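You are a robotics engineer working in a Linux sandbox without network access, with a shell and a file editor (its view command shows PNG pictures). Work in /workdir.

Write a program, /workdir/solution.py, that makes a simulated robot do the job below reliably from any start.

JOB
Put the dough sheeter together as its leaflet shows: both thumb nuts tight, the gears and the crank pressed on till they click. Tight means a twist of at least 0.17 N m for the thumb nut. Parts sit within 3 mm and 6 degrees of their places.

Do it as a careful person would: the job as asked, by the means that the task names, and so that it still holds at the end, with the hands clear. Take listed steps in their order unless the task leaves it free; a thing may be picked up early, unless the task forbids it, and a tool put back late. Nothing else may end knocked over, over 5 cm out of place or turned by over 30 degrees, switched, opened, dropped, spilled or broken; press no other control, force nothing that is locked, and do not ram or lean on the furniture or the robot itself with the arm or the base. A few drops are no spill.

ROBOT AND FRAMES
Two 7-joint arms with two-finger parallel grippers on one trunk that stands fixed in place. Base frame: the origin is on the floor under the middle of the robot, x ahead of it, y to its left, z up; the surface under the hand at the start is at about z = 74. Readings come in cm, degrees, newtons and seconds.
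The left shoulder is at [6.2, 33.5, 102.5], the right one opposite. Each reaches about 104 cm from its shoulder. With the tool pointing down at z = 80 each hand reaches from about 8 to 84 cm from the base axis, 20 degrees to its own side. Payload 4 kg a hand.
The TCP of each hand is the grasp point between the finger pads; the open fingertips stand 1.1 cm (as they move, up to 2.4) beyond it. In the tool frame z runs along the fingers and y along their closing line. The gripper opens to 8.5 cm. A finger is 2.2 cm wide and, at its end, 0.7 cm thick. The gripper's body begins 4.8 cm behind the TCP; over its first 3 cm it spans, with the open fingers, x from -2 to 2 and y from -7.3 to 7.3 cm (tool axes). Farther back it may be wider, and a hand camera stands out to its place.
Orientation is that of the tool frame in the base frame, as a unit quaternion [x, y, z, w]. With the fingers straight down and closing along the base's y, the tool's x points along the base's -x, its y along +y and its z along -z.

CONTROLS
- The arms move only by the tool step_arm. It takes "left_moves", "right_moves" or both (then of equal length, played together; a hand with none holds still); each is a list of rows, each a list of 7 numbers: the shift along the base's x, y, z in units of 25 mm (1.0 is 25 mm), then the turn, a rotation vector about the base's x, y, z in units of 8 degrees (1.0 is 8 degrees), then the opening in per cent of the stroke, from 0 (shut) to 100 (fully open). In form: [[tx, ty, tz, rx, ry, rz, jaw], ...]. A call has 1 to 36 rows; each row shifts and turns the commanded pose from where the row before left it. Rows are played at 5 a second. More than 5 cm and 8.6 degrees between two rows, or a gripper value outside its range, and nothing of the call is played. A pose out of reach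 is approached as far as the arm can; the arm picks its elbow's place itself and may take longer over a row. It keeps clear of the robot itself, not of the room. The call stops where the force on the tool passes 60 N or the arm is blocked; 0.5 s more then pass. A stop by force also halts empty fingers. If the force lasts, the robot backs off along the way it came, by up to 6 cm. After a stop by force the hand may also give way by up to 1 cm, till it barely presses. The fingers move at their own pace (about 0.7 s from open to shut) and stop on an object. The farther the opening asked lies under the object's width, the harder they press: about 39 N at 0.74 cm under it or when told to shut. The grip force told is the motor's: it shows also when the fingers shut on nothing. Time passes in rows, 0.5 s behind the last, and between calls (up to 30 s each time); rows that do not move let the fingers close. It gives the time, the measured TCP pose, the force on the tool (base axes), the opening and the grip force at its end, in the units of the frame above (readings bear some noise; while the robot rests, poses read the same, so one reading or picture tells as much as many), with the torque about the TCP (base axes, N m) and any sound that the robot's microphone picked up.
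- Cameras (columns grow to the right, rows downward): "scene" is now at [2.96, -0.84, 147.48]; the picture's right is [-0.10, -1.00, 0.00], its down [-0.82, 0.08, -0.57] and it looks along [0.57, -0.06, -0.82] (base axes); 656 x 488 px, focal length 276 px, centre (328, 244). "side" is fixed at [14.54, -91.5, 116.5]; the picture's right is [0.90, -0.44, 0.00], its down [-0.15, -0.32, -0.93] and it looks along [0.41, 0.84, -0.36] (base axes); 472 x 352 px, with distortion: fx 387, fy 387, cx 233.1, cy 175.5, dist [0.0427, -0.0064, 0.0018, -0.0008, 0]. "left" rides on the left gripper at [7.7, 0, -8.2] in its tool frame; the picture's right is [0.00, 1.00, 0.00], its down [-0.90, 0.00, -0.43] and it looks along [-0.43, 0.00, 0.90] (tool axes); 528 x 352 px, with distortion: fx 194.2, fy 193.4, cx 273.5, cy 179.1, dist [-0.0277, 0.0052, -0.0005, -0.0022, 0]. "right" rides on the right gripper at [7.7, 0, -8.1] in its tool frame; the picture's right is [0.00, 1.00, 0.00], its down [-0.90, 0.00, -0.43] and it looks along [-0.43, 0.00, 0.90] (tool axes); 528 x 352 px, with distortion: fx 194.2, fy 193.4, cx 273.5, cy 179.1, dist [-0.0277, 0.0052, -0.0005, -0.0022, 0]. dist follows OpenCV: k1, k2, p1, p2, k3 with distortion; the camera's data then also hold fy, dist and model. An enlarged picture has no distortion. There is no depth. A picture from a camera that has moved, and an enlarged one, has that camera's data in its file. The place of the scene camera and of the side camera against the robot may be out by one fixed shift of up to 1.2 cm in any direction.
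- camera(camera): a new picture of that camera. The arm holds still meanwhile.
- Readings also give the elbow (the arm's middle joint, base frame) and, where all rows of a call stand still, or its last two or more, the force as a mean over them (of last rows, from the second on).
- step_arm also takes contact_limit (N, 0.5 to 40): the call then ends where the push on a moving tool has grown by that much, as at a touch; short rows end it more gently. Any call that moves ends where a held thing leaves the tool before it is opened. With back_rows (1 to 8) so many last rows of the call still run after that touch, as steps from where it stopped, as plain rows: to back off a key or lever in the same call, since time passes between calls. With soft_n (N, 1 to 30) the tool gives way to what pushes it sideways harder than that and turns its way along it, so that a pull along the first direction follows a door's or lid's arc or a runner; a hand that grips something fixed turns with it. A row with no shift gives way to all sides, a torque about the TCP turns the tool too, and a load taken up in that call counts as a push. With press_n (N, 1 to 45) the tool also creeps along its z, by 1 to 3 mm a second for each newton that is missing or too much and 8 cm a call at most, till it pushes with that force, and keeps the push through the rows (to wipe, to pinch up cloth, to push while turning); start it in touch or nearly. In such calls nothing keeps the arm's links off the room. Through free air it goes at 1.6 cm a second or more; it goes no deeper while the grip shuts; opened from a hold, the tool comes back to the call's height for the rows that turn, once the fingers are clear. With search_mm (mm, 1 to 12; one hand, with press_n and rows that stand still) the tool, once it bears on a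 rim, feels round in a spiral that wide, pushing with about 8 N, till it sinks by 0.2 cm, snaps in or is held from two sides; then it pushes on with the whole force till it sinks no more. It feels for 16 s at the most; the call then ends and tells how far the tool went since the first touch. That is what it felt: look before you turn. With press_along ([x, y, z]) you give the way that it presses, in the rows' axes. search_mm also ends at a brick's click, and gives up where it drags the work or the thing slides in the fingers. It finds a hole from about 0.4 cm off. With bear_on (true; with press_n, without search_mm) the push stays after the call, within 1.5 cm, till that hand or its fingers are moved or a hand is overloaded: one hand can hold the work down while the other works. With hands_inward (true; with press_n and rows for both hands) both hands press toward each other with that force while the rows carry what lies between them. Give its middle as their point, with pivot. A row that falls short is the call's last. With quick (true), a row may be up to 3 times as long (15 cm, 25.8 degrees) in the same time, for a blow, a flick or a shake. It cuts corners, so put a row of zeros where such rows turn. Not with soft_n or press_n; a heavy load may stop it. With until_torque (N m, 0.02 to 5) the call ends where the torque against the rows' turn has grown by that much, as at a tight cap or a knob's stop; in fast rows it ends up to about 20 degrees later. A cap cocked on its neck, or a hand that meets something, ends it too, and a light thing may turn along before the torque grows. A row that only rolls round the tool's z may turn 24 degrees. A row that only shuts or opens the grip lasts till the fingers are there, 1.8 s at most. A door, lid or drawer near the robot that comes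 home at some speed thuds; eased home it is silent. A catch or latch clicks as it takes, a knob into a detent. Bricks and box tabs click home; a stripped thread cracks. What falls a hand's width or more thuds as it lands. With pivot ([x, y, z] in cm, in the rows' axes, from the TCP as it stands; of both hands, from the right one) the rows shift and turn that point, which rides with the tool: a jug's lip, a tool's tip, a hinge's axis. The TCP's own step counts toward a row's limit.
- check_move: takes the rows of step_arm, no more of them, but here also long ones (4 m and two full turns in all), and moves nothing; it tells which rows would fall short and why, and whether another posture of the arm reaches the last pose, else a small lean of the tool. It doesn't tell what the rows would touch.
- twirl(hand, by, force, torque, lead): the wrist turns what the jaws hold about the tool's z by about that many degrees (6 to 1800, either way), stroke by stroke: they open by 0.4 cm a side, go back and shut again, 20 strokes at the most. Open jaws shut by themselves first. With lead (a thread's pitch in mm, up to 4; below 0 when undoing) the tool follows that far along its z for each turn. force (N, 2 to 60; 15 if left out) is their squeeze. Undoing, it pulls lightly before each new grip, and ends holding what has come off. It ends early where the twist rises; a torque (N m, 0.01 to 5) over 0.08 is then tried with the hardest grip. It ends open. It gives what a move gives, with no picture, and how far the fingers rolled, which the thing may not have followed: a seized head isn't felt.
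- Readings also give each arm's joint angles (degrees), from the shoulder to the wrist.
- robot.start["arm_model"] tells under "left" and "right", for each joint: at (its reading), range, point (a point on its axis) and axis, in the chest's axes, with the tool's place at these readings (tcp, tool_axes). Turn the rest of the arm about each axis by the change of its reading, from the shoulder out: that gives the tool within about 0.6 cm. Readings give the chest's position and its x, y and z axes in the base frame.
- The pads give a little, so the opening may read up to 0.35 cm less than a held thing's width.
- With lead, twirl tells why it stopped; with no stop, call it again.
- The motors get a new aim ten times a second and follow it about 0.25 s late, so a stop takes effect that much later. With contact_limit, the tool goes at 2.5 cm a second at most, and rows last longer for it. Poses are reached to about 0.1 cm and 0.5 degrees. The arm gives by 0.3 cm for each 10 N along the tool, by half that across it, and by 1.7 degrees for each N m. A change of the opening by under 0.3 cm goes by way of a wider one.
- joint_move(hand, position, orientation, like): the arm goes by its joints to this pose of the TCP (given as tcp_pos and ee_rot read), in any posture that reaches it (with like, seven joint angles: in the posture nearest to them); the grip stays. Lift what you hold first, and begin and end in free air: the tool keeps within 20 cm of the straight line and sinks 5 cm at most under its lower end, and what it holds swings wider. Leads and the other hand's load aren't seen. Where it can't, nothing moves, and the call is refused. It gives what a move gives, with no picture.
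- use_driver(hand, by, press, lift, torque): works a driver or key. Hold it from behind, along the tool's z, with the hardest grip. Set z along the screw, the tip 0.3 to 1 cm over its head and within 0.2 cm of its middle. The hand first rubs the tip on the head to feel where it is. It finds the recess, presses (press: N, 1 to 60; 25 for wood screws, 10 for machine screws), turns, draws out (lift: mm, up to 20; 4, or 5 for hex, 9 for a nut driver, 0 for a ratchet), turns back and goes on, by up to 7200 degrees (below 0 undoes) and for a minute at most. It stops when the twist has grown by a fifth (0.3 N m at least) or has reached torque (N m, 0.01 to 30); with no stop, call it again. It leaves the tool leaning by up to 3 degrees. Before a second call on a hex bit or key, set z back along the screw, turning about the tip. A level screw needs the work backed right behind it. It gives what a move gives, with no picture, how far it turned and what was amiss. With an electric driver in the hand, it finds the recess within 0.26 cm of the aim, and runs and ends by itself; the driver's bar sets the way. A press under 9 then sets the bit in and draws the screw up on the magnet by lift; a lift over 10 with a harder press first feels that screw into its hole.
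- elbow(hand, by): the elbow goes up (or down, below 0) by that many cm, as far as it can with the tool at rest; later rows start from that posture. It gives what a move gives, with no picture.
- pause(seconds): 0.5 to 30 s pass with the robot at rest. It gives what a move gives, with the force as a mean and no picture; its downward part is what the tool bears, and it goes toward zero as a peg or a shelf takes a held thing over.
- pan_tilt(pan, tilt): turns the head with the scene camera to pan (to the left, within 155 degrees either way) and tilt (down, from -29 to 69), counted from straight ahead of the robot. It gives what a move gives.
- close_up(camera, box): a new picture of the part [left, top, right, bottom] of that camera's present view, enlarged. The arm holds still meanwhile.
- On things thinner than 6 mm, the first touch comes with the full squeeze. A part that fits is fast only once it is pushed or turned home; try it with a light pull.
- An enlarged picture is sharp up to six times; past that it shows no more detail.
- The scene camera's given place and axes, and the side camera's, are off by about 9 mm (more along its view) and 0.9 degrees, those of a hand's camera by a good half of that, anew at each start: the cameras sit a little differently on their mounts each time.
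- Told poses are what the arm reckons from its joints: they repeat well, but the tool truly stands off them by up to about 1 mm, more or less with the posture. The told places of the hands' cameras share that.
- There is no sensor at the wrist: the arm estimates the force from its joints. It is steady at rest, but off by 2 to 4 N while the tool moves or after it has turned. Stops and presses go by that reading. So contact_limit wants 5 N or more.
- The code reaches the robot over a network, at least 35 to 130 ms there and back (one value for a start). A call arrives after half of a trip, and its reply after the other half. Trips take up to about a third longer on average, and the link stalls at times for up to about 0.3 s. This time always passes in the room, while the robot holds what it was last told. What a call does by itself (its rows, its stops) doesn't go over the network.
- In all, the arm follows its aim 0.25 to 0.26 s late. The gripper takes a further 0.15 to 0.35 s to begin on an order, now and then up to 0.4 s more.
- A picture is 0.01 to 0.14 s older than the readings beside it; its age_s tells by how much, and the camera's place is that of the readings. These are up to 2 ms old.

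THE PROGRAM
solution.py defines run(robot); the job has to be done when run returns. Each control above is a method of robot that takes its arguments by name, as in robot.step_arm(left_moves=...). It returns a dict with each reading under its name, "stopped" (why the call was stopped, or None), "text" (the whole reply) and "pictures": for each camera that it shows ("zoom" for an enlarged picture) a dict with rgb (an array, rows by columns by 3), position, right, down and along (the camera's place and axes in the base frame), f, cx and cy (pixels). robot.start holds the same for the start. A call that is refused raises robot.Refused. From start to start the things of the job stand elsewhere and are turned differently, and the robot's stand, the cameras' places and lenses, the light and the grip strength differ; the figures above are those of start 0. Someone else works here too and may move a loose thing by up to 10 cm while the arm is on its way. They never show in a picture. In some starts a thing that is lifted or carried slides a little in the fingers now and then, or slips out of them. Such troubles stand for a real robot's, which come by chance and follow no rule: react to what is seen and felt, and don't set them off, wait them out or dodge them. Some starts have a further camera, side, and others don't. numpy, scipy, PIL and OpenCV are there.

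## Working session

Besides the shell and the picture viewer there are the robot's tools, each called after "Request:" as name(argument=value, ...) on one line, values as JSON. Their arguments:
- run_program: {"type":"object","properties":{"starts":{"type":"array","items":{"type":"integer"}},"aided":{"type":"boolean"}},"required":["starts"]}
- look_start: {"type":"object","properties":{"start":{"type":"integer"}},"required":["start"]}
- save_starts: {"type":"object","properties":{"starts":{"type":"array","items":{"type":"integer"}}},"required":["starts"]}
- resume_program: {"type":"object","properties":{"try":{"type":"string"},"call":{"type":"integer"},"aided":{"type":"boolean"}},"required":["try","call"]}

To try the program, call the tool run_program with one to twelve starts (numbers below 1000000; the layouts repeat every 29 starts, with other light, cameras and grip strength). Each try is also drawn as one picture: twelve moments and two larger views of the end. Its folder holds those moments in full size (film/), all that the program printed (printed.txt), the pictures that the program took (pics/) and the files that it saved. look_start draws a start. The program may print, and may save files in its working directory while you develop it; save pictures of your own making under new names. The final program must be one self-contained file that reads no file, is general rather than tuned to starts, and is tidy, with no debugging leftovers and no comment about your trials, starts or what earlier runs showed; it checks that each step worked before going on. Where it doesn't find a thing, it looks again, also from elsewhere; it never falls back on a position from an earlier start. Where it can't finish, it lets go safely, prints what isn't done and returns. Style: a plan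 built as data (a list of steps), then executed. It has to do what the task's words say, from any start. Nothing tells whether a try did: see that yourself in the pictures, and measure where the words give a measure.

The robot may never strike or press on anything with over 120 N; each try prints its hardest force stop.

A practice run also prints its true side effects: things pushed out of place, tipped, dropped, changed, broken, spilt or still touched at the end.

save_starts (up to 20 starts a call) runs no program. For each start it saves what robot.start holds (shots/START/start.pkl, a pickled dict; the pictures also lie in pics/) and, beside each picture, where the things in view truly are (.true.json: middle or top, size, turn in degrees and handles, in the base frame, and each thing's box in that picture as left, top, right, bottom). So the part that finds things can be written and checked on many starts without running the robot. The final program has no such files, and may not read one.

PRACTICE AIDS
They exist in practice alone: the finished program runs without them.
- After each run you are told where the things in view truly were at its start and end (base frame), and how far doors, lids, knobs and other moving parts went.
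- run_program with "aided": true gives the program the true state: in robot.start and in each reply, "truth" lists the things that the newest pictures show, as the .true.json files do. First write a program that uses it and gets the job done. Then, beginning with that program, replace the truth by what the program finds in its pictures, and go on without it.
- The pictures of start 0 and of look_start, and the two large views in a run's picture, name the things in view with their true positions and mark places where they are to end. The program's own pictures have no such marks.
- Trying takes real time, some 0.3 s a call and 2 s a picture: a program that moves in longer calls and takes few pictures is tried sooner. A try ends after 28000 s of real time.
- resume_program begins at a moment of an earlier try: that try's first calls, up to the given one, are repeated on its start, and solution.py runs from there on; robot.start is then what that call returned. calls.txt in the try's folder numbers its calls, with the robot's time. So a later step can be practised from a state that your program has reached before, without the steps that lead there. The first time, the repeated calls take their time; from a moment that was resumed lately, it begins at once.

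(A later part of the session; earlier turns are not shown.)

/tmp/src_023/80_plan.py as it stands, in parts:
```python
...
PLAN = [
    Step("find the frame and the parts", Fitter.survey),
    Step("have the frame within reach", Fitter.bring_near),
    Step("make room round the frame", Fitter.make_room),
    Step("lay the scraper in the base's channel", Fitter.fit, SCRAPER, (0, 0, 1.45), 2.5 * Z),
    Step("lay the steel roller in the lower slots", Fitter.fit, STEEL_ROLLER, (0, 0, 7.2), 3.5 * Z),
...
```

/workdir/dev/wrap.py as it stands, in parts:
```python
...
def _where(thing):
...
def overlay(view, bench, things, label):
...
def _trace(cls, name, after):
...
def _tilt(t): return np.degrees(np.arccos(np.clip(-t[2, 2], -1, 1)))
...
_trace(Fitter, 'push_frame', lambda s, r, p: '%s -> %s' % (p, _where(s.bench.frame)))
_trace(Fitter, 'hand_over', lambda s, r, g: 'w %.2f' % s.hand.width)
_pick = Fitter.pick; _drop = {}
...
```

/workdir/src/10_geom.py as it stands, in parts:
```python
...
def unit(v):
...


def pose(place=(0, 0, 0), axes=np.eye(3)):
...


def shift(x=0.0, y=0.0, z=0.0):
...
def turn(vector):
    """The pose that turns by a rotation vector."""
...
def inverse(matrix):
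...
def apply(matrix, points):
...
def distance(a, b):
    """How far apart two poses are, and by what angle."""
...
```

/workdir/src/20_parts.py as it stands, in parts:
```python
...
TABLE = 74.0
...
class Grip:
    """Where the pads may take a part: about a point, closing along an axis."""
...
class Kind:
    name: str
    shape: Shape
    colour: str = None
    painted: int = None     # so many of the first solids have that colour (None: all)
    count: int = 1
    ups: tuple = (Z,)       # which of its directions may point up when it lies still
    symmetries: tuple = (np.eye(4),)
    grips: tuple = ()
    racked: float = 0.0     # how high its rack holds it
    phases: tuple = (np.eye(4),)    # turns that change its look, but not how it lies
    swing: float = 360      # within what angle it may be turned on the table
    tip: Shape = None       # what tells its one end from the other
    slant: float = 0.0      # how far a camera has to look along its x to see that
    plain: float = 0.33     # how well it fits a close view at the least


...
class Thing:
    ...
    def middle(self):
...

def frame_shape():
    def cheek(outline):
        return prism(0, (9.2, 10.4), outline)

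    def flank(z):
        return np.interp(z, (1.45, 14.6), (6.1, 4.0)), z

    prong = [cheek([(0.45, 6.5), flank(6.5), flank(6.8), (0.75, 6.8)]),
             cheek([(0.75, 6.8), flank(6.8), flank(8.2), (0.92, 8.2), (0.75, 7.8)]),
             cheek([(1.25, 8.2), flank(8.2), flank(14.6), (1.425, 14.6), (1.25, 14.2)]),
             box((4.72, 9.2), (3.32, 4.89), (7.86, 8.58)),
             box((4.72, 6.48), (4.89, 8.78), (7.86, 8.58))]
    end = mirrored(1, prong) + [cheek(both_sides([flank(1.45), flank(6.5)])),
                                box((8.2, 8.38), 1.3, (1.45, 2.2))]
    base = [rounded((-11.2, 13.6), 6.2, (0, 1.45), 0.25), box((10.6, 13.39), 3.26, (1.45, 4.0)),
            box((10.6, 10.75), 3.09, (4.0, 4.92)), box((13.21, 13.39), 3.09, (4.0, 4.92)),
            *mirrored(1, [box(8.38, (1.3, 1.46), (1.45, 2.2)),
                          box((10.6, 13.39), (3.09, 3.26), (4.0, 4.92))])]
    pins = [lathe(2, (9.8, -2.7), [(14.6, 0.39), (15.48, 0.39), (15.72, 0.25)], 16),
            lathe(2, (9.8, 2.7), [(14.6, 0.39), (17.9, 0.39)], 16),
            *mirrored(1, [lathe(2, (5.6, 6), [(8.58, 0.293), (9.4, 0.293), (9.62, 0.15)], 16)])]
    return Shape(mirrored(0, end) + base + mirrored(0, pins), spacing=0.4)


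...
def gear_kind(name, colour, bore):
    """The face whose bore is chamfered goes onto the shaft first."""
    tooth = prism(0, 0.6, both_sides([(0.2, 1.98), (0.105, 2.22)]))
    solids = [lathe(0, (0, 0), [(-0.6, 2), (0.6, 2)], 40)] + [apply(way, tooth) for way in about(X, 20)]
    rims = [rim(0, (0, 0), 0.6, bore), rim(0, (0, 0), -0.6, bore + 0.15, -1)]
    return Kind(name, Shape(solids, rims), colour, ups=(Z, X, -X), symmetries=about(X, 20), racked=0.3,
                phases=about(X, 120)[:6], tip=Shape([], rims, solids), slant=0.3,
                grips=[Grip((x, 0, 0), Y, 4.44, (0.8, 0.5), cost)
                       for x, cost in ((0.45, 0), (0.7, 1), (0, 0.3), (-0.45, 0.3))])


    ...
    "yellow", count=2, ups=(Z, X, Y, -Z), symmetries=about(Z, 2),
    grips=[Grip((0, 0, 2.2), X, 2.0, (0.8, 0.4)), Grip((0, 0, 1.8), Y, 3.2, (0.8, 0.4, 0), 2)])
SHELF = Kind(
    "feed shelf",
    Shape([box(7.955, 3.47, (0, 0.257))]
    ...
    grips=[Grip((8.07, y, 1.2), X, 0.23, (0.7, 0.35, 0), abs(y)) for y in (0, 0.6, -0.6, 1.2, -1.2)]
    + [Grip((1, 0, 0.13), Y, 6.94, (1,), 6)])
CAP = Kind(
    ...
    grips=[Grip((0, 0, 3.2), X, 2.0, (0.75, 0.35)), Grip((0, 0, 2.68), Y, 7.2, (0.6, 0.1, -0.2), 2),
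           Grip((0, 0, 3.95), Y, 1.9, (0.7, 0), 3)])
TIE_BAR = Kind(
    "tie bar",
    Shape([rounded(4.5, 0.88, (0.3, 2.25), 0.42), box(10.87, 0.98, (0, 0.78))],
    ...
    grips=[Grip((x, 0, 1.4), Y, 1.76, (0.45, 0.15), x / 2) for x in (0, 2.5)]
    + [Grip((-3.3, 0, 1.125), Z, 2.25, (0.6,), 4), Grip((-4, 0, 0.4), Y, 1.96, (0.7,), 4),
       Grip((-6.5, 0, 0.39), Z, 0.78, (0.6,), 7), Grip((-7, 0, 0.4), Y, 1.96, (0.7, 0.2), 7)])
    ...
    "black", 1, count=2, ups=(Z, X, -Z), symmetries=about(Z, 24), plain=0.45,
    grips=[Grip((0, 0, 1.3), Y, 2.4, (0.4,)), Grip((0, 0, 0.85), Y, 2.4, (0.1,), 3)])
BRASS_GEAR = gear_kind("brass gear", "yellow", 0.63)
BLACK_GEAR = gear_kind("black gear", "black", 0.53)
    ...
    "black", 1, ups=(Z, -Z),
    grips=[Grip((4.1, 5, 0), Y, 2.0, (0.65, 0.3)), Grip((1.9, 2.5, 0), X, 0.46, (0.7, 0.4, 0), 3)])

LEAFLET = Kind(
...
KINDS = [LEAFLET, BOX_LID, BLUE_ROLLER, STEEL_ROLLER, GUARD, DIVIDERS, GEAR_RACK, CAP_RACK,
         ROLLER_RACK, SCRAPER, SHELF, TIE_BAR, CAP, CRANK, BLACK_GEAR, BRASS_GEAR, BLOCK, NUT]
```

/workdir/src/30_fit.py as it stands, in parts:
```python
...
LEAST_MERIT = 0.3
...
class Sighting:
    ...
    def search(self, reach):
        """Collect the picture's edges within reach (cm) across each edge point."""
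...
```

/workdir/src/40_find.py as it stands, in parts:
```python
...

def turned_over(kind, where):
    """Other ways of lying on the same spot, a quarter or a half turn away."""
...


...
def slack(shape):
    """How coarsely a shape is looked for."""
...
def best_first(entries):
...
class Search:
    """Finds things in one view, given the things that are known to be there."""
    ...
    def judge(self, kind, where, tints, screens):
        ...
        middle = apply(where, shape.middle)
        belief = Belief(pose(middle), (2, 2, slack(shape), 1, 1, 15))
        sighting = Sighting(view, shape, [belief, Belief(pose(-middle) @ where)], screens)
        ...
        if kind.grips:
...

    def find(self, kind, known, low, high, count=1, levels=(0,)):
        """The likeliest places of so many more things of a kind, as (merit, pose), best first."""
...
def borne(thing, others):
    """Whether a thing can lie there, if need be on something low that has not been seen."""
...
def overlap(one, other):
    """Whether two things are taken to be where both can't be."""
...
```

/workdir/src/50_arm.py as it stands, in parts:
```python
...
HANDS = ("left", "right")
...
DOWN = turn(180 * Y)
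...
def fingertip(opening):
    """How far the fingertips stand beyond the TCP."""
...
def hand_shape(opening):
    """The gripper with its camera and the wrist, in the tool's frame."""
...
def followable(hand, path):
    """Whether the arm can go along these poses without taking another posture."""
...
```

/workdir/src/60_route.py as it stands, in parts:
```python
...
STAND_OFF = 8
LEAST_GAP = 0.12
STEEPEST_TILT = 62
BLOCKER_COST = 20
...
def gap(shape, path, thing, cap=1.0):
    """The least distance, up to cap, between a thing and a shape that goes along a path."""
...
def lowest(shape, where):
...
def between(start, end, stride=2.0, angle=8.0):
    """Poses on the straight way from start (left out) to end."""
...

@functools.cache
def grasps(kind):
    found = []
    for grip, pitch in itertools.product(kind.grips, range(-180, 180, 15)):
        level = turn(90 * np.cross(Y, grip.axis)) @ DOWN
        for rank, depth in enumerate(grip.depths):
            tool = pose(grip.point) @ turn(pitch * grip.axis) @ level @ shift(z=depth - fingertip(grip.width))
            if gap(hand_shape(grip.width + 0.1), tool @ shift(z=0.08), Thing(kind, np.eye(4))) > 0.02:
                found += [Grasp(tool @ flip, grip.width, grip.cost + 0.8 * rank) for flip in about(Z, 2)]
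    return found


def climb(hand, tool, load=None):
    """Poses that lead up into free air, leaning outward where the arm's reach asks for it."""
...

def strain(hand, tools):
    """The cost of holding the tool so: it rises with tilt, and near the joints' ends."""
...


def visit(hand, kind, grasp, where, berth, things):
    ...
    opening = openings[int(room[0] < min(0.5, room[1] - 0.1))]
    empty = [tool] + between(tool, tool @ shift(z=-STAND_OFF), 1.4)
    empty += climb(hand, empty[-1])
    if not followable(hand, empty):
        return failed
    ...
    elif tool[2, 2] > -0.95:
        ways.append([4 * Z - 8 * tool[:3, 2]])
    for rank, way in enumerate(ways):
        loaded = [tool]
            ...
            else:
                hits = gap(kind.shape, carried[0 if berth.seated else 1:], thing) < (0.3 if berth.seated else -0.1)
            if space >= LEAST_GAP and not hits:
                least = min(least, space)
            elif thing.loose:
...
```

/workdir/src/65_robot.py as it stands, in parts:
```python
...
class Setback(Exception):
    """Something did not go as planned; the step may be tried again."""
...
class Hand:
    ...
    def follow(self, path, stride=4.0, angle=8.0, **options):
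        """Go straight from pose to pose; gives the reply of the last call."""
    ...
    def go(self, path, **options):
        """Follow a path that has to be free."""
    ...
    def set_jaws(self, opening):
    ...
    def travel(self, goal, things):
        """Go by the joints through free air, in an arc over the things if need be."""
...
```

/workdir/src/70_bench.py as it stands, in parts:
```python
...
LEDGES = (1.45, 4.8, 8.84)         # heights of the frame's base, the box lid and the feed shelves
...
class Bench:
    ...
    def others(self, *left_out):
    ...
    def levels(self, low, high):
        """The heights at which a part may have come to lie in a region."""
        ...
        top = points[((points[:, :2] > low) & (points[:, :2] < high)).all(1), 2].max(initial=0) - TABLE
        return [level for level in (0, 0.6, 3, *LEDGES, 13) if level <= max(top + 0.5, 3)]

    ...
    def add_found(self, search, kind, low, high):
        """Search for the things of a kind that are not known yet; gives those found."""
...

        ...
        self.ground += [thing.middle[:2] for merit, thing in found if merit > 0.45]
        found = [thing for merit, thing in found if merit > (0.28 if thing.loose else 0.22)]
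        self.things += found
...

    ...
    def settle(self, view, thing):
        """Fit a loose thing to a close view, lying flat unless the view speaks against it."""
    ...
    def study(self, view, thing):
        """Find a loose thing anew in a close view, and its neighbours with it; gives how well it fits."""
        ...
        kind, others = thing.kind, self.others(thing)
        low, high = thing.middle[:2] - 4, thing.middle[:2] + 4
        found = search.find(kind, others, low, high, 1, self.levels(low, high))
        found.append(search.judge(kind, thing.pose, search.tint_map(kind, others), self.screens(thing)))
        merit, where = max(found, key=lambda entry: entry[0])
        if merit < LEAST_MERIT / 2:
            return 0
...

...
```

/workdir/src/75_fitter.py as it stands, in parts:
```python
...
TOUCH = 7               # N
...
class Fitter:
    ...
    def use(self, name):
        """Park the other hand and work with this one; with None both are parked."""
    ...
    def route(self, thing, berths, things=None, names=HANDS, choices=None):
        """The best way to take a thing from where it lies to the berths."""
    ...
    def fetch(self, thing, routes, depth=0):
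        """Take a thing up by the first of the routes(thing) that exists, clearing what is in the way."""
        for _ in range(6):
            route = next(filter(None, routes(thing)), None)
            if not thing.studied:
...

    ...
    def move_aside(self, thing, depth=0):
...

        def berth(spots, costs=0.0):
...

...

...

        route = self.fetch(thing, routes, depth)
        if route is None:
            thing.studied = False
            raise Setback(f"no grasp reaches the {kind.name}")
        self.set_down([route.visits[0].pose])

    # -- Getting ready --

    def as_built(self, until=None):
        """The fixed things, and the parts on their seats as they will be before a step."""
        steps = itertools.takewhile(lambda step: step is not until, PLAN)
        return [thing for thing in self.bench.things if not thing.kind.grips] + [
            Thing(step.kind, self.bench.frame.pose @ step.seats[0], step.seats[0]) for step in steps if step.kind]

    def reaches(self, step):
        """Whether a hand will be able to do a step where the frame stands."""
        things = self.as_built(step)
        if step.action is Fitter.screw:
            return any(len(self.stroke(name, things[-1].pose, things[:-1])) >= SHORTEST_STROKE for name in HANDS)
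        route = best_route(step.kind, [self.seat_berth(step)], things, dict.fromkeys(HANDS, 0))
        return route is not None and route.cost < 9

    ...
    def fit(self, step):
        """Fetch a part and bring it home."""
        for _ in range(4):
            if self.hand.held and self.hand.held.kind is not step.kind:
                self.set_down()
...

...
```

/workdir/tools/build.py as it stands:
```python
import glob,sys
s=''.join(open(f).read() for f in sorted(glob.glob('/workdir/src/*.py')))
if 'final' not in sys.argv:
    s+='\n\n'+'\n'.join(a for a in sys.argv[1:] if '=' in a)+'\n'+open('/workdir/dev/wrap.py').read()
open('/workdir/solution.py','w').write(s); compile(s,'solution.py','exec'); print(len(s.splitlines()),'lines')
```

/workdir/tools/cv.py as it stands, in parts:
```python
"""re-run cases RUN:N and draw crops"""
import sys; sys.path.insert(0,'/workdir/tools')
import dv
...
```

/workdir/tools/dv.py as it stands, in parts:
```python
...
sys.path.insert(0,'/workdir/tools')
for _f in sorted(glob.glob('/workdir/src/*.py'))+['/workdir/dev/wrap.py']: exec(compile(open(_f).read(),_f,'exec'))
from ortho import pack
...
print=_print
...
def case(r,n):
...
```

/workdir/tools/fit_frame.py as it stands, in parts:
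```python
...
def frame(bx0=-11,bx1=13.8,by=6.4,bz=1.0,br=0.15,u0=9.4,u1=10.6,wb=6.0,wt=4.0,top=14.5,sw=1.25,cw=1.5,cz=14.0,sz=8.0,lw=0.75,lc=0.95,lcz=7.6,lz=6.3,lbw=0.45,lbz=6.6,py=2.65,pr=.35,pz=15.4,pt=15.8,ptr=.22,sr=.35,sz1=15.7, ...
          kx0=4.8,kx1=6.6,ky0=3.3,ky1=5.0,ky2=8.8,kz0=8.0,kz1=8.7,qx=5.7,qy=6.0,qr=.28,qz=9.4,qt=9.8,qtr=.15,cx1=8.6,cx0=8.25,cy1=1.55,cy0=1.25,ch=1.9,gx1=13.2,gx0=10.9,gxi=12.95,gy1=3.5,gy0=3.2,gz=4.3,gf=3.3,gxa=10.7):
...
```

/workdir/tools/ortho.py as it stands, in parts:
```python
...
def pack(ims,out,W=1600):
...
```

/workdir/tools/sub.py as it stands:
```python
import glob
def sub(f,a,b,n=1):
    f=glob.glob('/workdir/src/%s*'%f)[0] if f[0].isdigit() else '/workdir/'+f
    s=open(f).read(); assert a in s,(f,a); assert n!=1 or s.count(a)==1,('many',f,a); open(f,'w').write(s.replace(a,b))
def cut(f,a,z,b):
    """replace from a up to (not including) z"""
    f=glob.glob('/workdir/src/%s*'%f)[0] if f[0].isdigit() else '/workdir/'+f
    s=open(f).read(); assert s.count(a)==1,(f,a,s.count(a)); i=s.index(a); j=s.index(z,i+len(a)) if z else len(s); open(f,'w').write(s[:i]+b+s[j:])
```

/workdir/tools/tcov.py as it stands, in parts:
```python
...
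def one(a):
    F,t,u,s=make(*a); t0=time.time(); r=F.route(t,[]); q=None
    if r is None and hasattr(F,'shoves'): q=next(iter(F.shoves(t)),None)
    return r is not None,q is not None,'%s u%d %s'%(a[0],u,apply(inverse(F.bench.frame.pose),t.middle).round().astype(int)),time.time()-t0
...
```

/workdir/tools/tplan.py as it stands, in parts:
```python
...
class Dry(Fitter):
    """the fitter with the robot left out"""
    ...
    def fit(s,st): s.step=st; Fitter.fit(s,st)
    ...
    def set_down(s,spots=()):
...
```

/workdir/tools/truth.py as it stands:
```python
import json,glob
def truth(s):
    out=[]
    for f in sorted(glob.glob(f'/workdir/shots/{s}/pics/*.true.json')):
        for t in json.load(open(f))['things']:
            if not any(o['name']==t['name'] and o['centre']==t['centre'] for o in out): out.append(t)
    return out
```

```bash
cd /workdir && cat > /tmp/e9.py <<'E'
import sys; sys.path.insert(0,'/workdir/tools')
from sub import *
sub('20','''def frame_shape():''','''def spare_grips(axis, width, *points):
    """Grips for a part that has fallen where the usual ones are of no use."""
    return [Grip(point, axis, width, (0.55,), 6) for point in points]


def frame_shape():''')
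sub('20','''((0.45, 0), (0.7, 1), (0, 0.3), (-0.45, 0.3))])''','''((0.45, 0), (0.7, 1), (0, 0.3), (-0.45, 0.3))]
                + spare_grips(X, 1.2, (0, 0, 1.4)))''')
sub('20','''Y, 3.2, (0.8, 0.4, 0), 2)])''','''Y, 3.2, (0.8, 0.4, 0), 2)]
    + spare_grips(X, 2.0, (0, 1, 0.6), (0, 1, 3.1)) + spare_grips(Y, 3.2, (0.5, 0, 0.6), (0.5, 0, 3.1))
    + spare_grips(Z, 3.67, (0, 0, 1.835), (0.4, 0.9, 1.835), (-0.4, 0.9, 1.835)))''')
sub('20','''[Grip((1, 0, 0.13), Y, 6.94, (1,), 6)])''','''[Grip((x, 0, 0.13), Y, 6.94, (1,), 5 + x) for x in (1, 6)] + spare_grips(Z, 0.26, (0, 2.7, 0.13)))''')
sub('20','''Grip((0, 0, 3.95), Y, 1.9, (0.7, 0), 3)])''','''Grip((0, 0, 3.95), Y, 1.9, (0.7, 0), 3)]
    + spare_grips(X, 2.0, (0, 2.8, 2.68)) + spare_grips(Z, 0.64, (0, 2.8, 2.68))
    + spare_grips(X, 1.14, (0, 0, 0.7)) + spare_grips(Y, 2.32, (0, 0, 0.7)))''')
cut('20','''[Grip((-3.3, 0, 1.125)''','NUT = ','''[Grip((-3.3, 0, 1.125), Z, 2.25, (0.6,), 4), Grip((-4, 0, 0.4), Y, 1.96, (0.7,), 4)]
    + spare_grips(Z, 0.78, (-6.5, 0, 0.39)) + spare_grips(Y, 1.96, (-7, 0, 0.75)))
''')
sub('20','''Y, 2.4, (0.1,), 3)])''','''Y, 2.4, (0.1,), 3)]
    + spare_grips(Z, 1.92, (0, 0, 0.96)))''')
sub('20','''X, 0.46, (0.7, 0.4, 0), 3)])''','''X, 0.46, (0.7, 0.4, 0), 3)]
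    + spare_grips(Y, 2.0, (0.8, 0, 0)) + spare_grips(X, 2.13, (1.065, 0, 0)))''')
sub('60','STEEPEST_TILT = 62','STEEPEST_TILT = 76')
open('/workdir/src/60_route.py','a').write('''

def shoves(thing, frame, things):
    """Ways to push a part out of a corner with shut fingers, best first, as (hand, path in, path on and out)."""
    shape, hand = thing.kind.shape, hand_shape(0)
    ways = [(frame.pose @ way)[:3, 0] for way in about(Z, 12)]
    lengths = [next((k for k in range(7) if any(gap(shape, pose((k + 1) * way + 0.2 * Z) @ thing.pose, other) < -0.1
                                                for other in things)), 7) for way in ways]
    pushes = [length * way for way, most in zip(ways, lengths) for length in {most, min(most, 3.5)} if length > 1]
    leans = np.array([frame.pose @ bearing @ turn(tilt * Y) @ roll @ DOWN for tilt in (0, 25, 45, 60, 72)
                      for bearing in about(Z, 12 if tilt else 3) for roll in about(Z, 4)])
    leans[:, :3, 3] = [-fingertip(0) * lean[:3, 2] + abs(lean[2, :2]) @ (1.1, 0.7) * Z for lean in leans]
    outline = (apply(thing.pose, shape.feelers) - thing.middle) * (1, 1, 0)

    def clear(path, obstacles):
        return all(gap(hand, path, other) > LEAST_GAP for other in obstacles)

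    for push in sorted(pushes, key=lambda push: -gap(shape, pose(push + 4 * Z) @ thing.pose, frame, 6.0)):
        ahead = outline @ unit(push)
        rear = ahead[np.linalg.norm(np.cross(outline, unit(push)), axis=1) < 1.2].min(initial=0)
        for behind, name in itertools.product((1.4, 2.8), HANDS):
            tools = pose(thing.middle + (rear - behind) * unit(push) - 0.4 * Z) @ leans
            costs = strain(name, tools)
            for tool in tools[np.argsort(costs)[:np.isfinite(costs).sum()]]:
                if lowest(hand, tool) > TABLE + 0.15 and clear(tool, [thing, *things]):
                    inward, onward = ([end] + between(end, end @ shift(z=-STAND_OFF)) for end in (tool, pose(push) @ tool))
                    inward = (inward + climb(name, inward[-1]))[::-1]
                    onward = between(tool, onward[0], 1) + onward[1:] + climb(name, onward[-1])
                    if followable(name, inward + onward) and clear(inward + onward, things):
                        yield name, inward, onward
''')
sub('tools/tcov.py',"if r is None and hasattr(F,'shoves'): q=next(iter(F.shoves(t)),None)","if r is None: q=next(shoves(t,F.bench.frame,F.bench.others(t)),None)")
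E
python3 /tmp/e9.py; time python3 tools/tcov.py 30
```

```text
scraper 27 + 3 of 30 max 3s 
bearing block 20 + 9 of 30 max 12s 5 u0 [ 7 -4 3]
feed shelf 27 + 2 of 30 max 2s 14 u1 [0 5 2]
bearing cap 21 + 6 of 30 max 9s 2 u1 [-2 4 4] | 8 u2 [ 7 -5 2] | 14 u3 [0 3 4]
tie bar 15 + 14 of 30 max 6s 16 u1 [-13  6  1]
thumb nut 22 + 5 of 30 max 11s 1 u1 [5 3 3] | 24 u0 [-7 -3 2] | 25 u0 [1 4 2]
black gear 14 + 10 of 30 max 11s 7 u0 [1 8 2] | 9 u0 [-4 3 4] | 16 u2 [-3 -4 9] | 18 u1 [-2 10 1] | 24 u1 [3 5 2] | 25 u1 [-1 4 2]
gear guard 25 + 5 of 30 max 3s 
crank 21 + 7 of 30 max 6s 9 u0 [-1 6 2] | 23 u1 [-11  7  1]
real	3m47.793s
user	7m9.325s
sys	0m0.384s
```

```bash
cd /workdir && cat > tools/af.py <<'E'
"""re-run add_found cases RUN:N"""
import sys; sys.path.insert(0,'/workdir/tools')
import dv
from dv import *
J=Search.judge
def j(s,k,w,*a):
    r=J(s,k,w,*a); L.append((r[0],len(L),where_is(Thing(k,r[1])),err(Thing(k,r[1])),'borne %d'%borne(Thing(k,r[1]),known),[o.kind.name for o in known if overlap(Thing(k,r[1]),o)])); return r
Search.judge=j; ims=[]
for a in sys.argv[1:]:
    r,n=a.split(':'); b,v,aa,k,tr=case(r,int(n)); L=[]; known=list(b.things); t0=time.time(); f=b.add_found(Search(v),*aa)
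    print(a,[(where_is(t),err(t)) for t in f],len(L),'%.0fs'%(time.time()-t0))
    for l in sorted(L)[::-1][:3]: print('  %.2f'%l[0],*l[1:])
    im=overlay(v,b,f,a)[0]; ims.append(cv2.resize(im,None,fx=750/im.shape[1],fy=750/im.shape[1],interpolation=cv2.INTER_AREA))
pack(ims,'a')
E
python3 tools/af.py 024_2:12 024_2:13 024_2:14 024_2:15
```

```text
024_2:12 [] 42 3s
  0.26 31 [54.94 19.03 85.18] yaw -82.0 up [-0.01 -0.01  1.  ] low 9.29 ERR [-1.16  1.43  2.28] tilt 71 borne 1 []
  0.25 28 [54.95 19.08 85.15] yaw 98.0 up [0.   0.02 1.  ] low 9.31 ERR [-1.15  1.48  2.25] tilt 71 borne 1 []
  0.24 36 [54.87 19.56 85.11] yaw -82.0 up [-0.01 -0.01  1.  ] low 9.21 ERR [-1.23  1.96  2.21] tilt 71 borne 1 []
024_2:13 [] 44 4s
  0.23 38 [ 38.12 -48.77  80.38] yaw -89.5 up [-0.01  0.01  1.  ] low 4.52 ERR [-17.98 -66.37  -2.52] tilt 71 borne 1 []
  0.22 12 [ 38.1  -48.73  80.42] yaw -89.6 up [-0.    0.01  1.  ] low 4.57 ERR [-18.   -66.33  -2.48] tilt 71 borne 1 []
  0.22 34 [55.72 17.02 84.52] yaw -127.0 up [-0.01 -0.01  1.  ] low 8.62 ERR [-0.38 -0.58  1.62] tilt 71 borne 1 []
024_2:14 [] 44 2s
  0.19 3 [51.35 18.06 77.22] yaw -47.9 up [ 0. -0.  1.] low 1.40 ERR [-4.75  0.46 -5.68] tilt 71 borne 1 []
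  0.18 12 [54.76 18.71 84.35] yaw -48.7 up [-0.   -0.01  1.  ] low 8.53 ERR [-1.34  1.11  1.45] tilt 71 borne 1 []
  0.17 36 [52.71 18.65 77.32] yaw -50.5 up [0.   0.02 1.  ] low 1.48 ERR [-3.39  1.05 -5.58] tilt 71 borne 1 []
024_2:15 [] 0 0s
```

View /workdir/view/a.png

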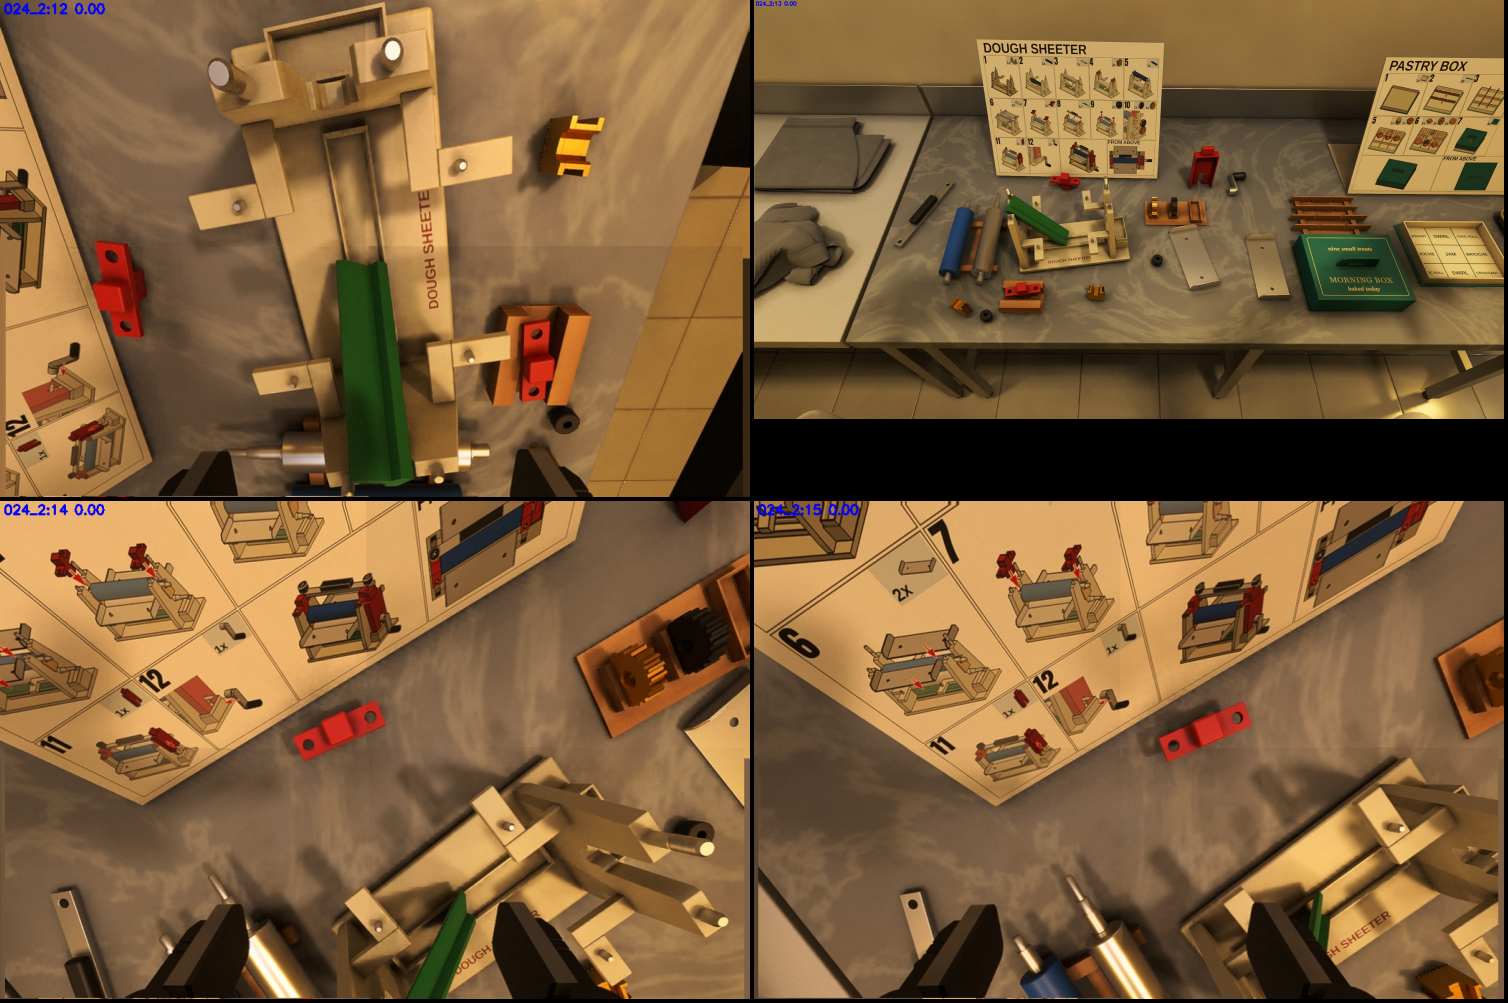

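```bash
cd /workdir && cat > /tmp/e10.py <<'E'
import sys; sys.path.insert(0,'/workdir/tools')
from sub import *
sub('20','''    symmetries: tuple = (np.eye(4),)
''','''    wobble: float = 1.0     # by what angle it may be tipped from that
    symmetries: tuple = (np.eye(4),)
''')
sub('40','''def turned_over(kind, where):''','''@functools.cache
def askew(kind):
    """A kind like this one that may lie any way up, as it does when it leans on something."""
    ups = []
    for up in unit(np.random.default_rng(0).normal(size=(1500, 3))):
        twins = np.array(kind.symmetries)[:, :3, :3] @ up
        if not ups or (twins @ np.transpose(ups)).max() < 0.95:
            ups.append(up)
    return replace(kind, ups=ups, wobble=10)


def turned_over(kind, where):''')
sub('40','(2, 2, slack(shape), 1, 1, 15)','(2, 2, slack(shape) * kind.wobble ** 0.5, kind.wobble, kind.wobble, 15)')
sub('70','''        low, high = thing.middle[:2] - 4, thing.middle[:2] + 4
''','''        low, high = thing.middle[:2] - 4.5, thing.middle[:2] + 4.5
''')
sub('70','''        merit, where = max(found, key=lambda entry: entry[0])
        if merit < LEAST_MERIT / 2:''','''        if best_first(found)[0][0] < kind.plain + 0.15 and any(other.kind is kind for other in self.missed):
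            found += [(merit - 0.04, where) for merit, where in
                      search.find(askew(kind), others, low, high, 1, self.levels(low, high)[1::2])]
        merit, where = best_first(found)[0]
        if merit < LEAST_MERIT / 2:''')
sub('70','for level in (0, 0.6, 3, *LEDGES, 13) if','for level in sorted((0, 0.6, 3, 13, *LEDGES)) if')
sub('70','if merit > (0.28 if thing.loose else 0.22)]','if merit > (0.28 if thing.loose and not missed else 0.21)]')
sub('60','''        ways.append([4 * Z - 8 * tool[:3, 2]])
''','''        ways += [[rise * Z - 8 * tool[:3, 2]] for rise in (4, 0)]
''')
sub('60','''            else:
                hits = gap(kind.shape, carried[0 if berth.seated else 1:], thing) < (0.3 if berth.seated else -0.1)
''','''            elif berth.seated:
                hits = gap(kind.shape, carried, thing) < 0.3
            else:
                hits = gap(kind.shape, carried[1:], thing) < min(0, gap(kind.shape, where, thing)) - 0.15
''')
sub('60','''def shoves(thing''','''def retreat(hand, tool):
    """Poses from the tool's own, straight back and then up into free air."""
    back = [tool] + between(tool, tool @ shift(z=-STAND_OFF), 1.4)
    return back + climb(hand, back[-1])


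def shoves(thing''')
s=open('/workdir/src/60_route.py').read(); i=s.index('def retreat'); j=s.index('def shoves'); r=s[i:j]; s=s[:i]+s[j:]; s=s.replace('def strain(',r+'def strain('); open('/workdir/src/60_route.py','w').write(s)
sub('60','''    empty = [tool] + between(tool, tool @ shift(z=-STAND_OFF), 1.4)
    empty += climb(hand, empty[-1])
''','''    empty = retreat(hand, tool)
''')
cut('60','''                    inward, onward = ([end]''','''                    if followable(name, inward''','''                    inward = retreat(name, tool)[::-1]
                    onward = between(tool, pose(push) @ tool, 1)[:-1] + retreat(name, pose(push) @ tool)
''')
sub('60','yield name, inward, onward','yield name, tool, push')
sub('60','best first, as (hand, path in, path on and out).','best first, as (hand, tool pose, push).')
sub('75','''        if route is None:
            thing.studied = False
            raise Setback(f"no grasp reaches the {kind.name}")
        self.set_down([route.visits[0].pose])
''','''        if route is None:
            self.shove(thing)
        else:
            self.set_down([route.visits[0].pose])

    def shove(self, thing):
        """Push a part that no grasp reaches out into the open."""
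        thing.studied = False
        name, tool, push = next(shoves(thing, self.bench.frame, self.bench.others(thing)), (None,) * 3)
        if name is None:
            raise Setback(f"the fingers cannot get at the {thing.kind.name}")
        hand, way_in = self.use(name), retreat(name, tool)[::-1]
        hand.travel(way_in[0], self.bench.things)
        hand.set_jaws(0)
        hand.way_out = way_in[::-1]
        hand.go(way_in, contact_limit=TOUCH + 2)
        hand.follow([pose(push) @ tool], 0.4, contact_limit=TOUCH + 2)
        hand.way_out = retreat(name, hand.aim)
        thing.pose, thing.way = pose(0.8 * (hand.aim - tool)[:3, 3]) @ thing.pose, None
''')
sub('dev/wrap.py',"_trace(Fitter, 'hand_over'","_trace(Fitter, 'shove', lambda s, r, t: '%s tilt %.0f %s' % (s.hand.name, _tilt(s.hand.tool), _where(t)))\n_trace(Fitter, 'hand_over'")
E
python3 /tmp/e10.py; cat > /tmp/t4.py <<'E'
import sys; sys.path.insert(0,'/workdir/tools')
from tplan import *
b,v,aa,k,tr=case('024_2',12); t,=b.add_found(Search(v),*aa); t0=time.time(); print(b.study(v,t),where_is(t),err(t),time.time()-t0,[len(askew(k).ups) for k in KINDS if k.grips])
cv2.imwrite('view/a.png',cv2.resize(overlay(v,b,[t],'')[0],None,fx=.6,fy=.6))
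F=Dry(b); F.fit(PLAN[3]); print(F.out)
for r,n in (('024_4',66),('024_5',75),('024_6',91)):
    b,v,aa,k,tr=case(r,n); t=aa[0]; b.settle(v,t); F=Dry(b); q=F.route(t,[]); print(r,err(t),q and (q.cost,q.grasp.width,dv._tilt(q.visits[0].empty[0]),[x.kind.name for x in q.blockers])); q=next(shoves(t,b.frame,b.others(t)),None); print(q and (q[0],dv._tilt(q[1]),q[2]))
E
python3 /tmp/t4.py
```

```text
0.5994887018375207 [56.15 17.63 83.05] yaw 98.0 up [0.81 0.5  0.3 ] low 1.46 ERR [0.05 0.03 0.15] tilt 71 7.109806537628174 [8, 8, 76, 41, 41, 41, 41, 76, 8, 8, 41, 7]
['[scraper l16>42,-6 TIPPED]', '[over r6 tilt 45 x -4.5 2.0]', 'l1']
024_4 ERR [-0.02 -0.02  0.07] tilt 0 (np.float64(15.83827676355352), 3.2, np.float64(60.06282908523231), [])
('left', np.float64(60.0319627208212), array([ 2.78, -6.42, -0.01]))
024_5 ERR [ 0.04 -0.06  0.23] tilt 90 (np.float64(20.232390459294763), 2.0, np.float64(74.91926407845997), [])
('left', np.float64(44.97033917724317), array([-6.99, -0.3 ,  0.02]))
024_6 ERR [ 0.05 -0.1   0.12] tilt 90 (np.float64(20.280901732128182), 3.67, np.float64(62.57689143343332), [])
('right', np.float64(59.96093538984001), array([ 1.11,  1.66, -0.  ]))
```

```bash
cd /workdir && cat > /tmp/e11.py <<'E'
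import sys; sys.path.insert(0,'/workdir/tools')
from sub import *
cut('60','def shoves(','','''def escapes(thing, frame, things):
    """Level shifts that a part is free to make and that lead no deeper into the frame, best first."""
    def room(offset):
        return min(gap(thing.kind.shape, pose(offset) @ thing.pose, other, 4.0) for other in things)

    def out(offset):
        x, y, _ = abs(apply(inverse(frame.pose), thing.middle + offset))
        return min(max(x - 6, y), 13)

    offsets = []
    for way in ((frame.pose @ bearing)[:3, 0] for bearing in about(Z, 12)):
        most = next((length for length in range(7) if room((length + 1) * way + 0.2 * Z) < -0.1), 7)
        offsets += [length * way for length in {most, min(most, 4)} if length > 1]
    return sorted((offset for offset in offsets if out(offset) > out(0) - 0.3),
                  key=lambda offset: -room(offset + 1.5 * Z) - out(offset))


def shoves(thing, frame, things):
    """Ways to push a part out of a corner with shut fingers, best first, as (hand, tool pose, push)."""
    def clear(path, obstacles):
        return all(gap(hand_shape(0), path, other) > LEAST_GAP for other in obstacles)

    leans = np.array([frame.pose @ bearing @ turn(tilt * Y) @ roll @ DOWN for tilt in (0, 25, 45, 60, 72)
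                      for bearing in about(Z, 12 if tilt else 3) for roll in about(Z, 4)])
    leans[:, :3, 3] = [abs(lean[2, :2]) @ (1.1, 0.7) * Z - fingertip(0) * lean[:3, 2] for lean in leans]
    outline = (apply(thing.pose, thing.kind.shape.feelers) - thing.middle) * (1, 1, 0)
    for push, behind, hand in itertools.product(escapes(thing, frame, things), (1.4, 2.8), HANDS):
        way = unit(push)
        rear = (outline @ way)[np.linalg.norm(np.cross(outline, way), axis=1) < 1.2].min(initial=0)
        tools = pose(thing.middle + (rear - behind) * way - 0.4 * Z) @ leans
        costs = strain(hand, tools)
        for tool in tools[np.argsort(costs)[:np.isfinite(costs).sum()]]:
            if lowest(hand_shape(0), tool) > TABLE + 0.15 and clear(tool, [thing, *things]):
                end = pose(push) @ tool
                path = retreat(hand, tool)[::-1] + between(tool, end, 1) + retreat(hand, end)
                if followable(hand, path) and clear(path, things):
                    yield hand, tool, push
''')
cut('75','    def shove(self','        hand, way_in = self.use(name), retreat','''    def shove(self, thing):
        """Push a part that no grasp reaches out into the open."""
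        thing.studied = False
        for name, tool, push in shoves(thing, self.bench.frame, self.bench.others(thing)):
            if all(distance(tool, other)[0] > 1 for other in self.shunned):
                break
        else:
            raise Setback(f"the fingers cannot get at the {thing.kind.name}")
        self.shunned.append(tool)
''')
sub('75','''        for _ in range(4):
            if self.hand.held and''','''        for _ in range(6):
            if self.hand.held and''')
E
python3 /tmp/e11.py; python3 /tmp/t4.py | tail -6; python3 tools/tcov.py 30 6 15 18;  python3 tools/tplan.py 2 4 5 6; python3 tools/build.py ATTEMPTS=5 "DROP=range(22)"
```

```text
024_4 ERR [-0.02 -0.02  0.07] tilt 0 (np.float64(15.83827676355352), 3.2, np.float64(60.06282908523231), [])
('left', np.float64(60.0319627208212), array([ 2.78, -6.42, -0.01]))
024_5 ERR [ 0.04 -0.06  0.23] tilt 90 (np.float64(20.232390459294763), 2.0, np.float64(74.91926407845997), [])
('left', np.float64(44.97033917724317), array([-6.99, -0.3 ,  0.02]))
024_6 ERR [ 0.05 -0.1   0.12] tilt 90 (np.float64(20.280901732128182), 3.67, np.float64(62.57689143343332), [])
('right', np.float64(44.93520334574691), array([-0.13, -2.  , -0.  ]))
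bearing block 23 + 3 of 30 max 9s 2 u3 [ 3 -4 3] | 5 u0 [ 7 -4 3] | 15 u2 [0 5 3] | 27 u0 [-5 -5 3]
thumb nut 23 + 3 of 30 max 12s 1 u1 [5 3 3] | 13 u1 [ 1 -5 3] | 24 u0 [-7 -3 2] | 25 u0 [1 4 2]
black gear 15 + 5 of 30 max 15s 1 u1 [0 7 9] | 4 u0 [8 6 4] | 7 u0 [1 8 2] | 8 u0 [-7 -5 4] | 9 u0 [-4 3 4] | 16 u2 [-3 -4 9] | 18 u1 [-2 10 1] | 22 u0 [6 6 4] | 24 u1 [3 5 2] | 25 u1 [-1 4 2]
 4 9s l1 l2 l2 l3 l0 l3 l4 l1 l3 l0 l1 . l0 . r6 r4 r4 r1 24s
 2 11s l1 l3 l2 l6 l1 l3 l4 l0 l4 l0 l0 . l0 . l6 r6 [guard r3>64,-30] r4 [crank r3>52,-20] r1 38s
 5 5s l1 [roller l2>72,0] l5 l2 l2 l1 l3 l4 l0 l0 l0 l0 . l0 . r6 r4 r4 r1 35s
 6 5s l1 [roller l1>74,40] l5 l2 l2 l1 l3 l3 l0 l1 l0 l0 . l0 . l6 r5 r4 r1 39s
2484 lines
```

```bash
cd /workdir && python3 - <<'E'
import sys; sys.path.insert(0,'/workdir/tools')
from sub import *
sub('60','for length in {most, min(most, 4)} if length > 1]','for length in (2, 4, 7) if length <= most]')
E
python3 tools/build.py ATTEMPTS=5 "DROP=range(22)"; cp -r src /tmp/src_025
```

```text
2484 lines
```

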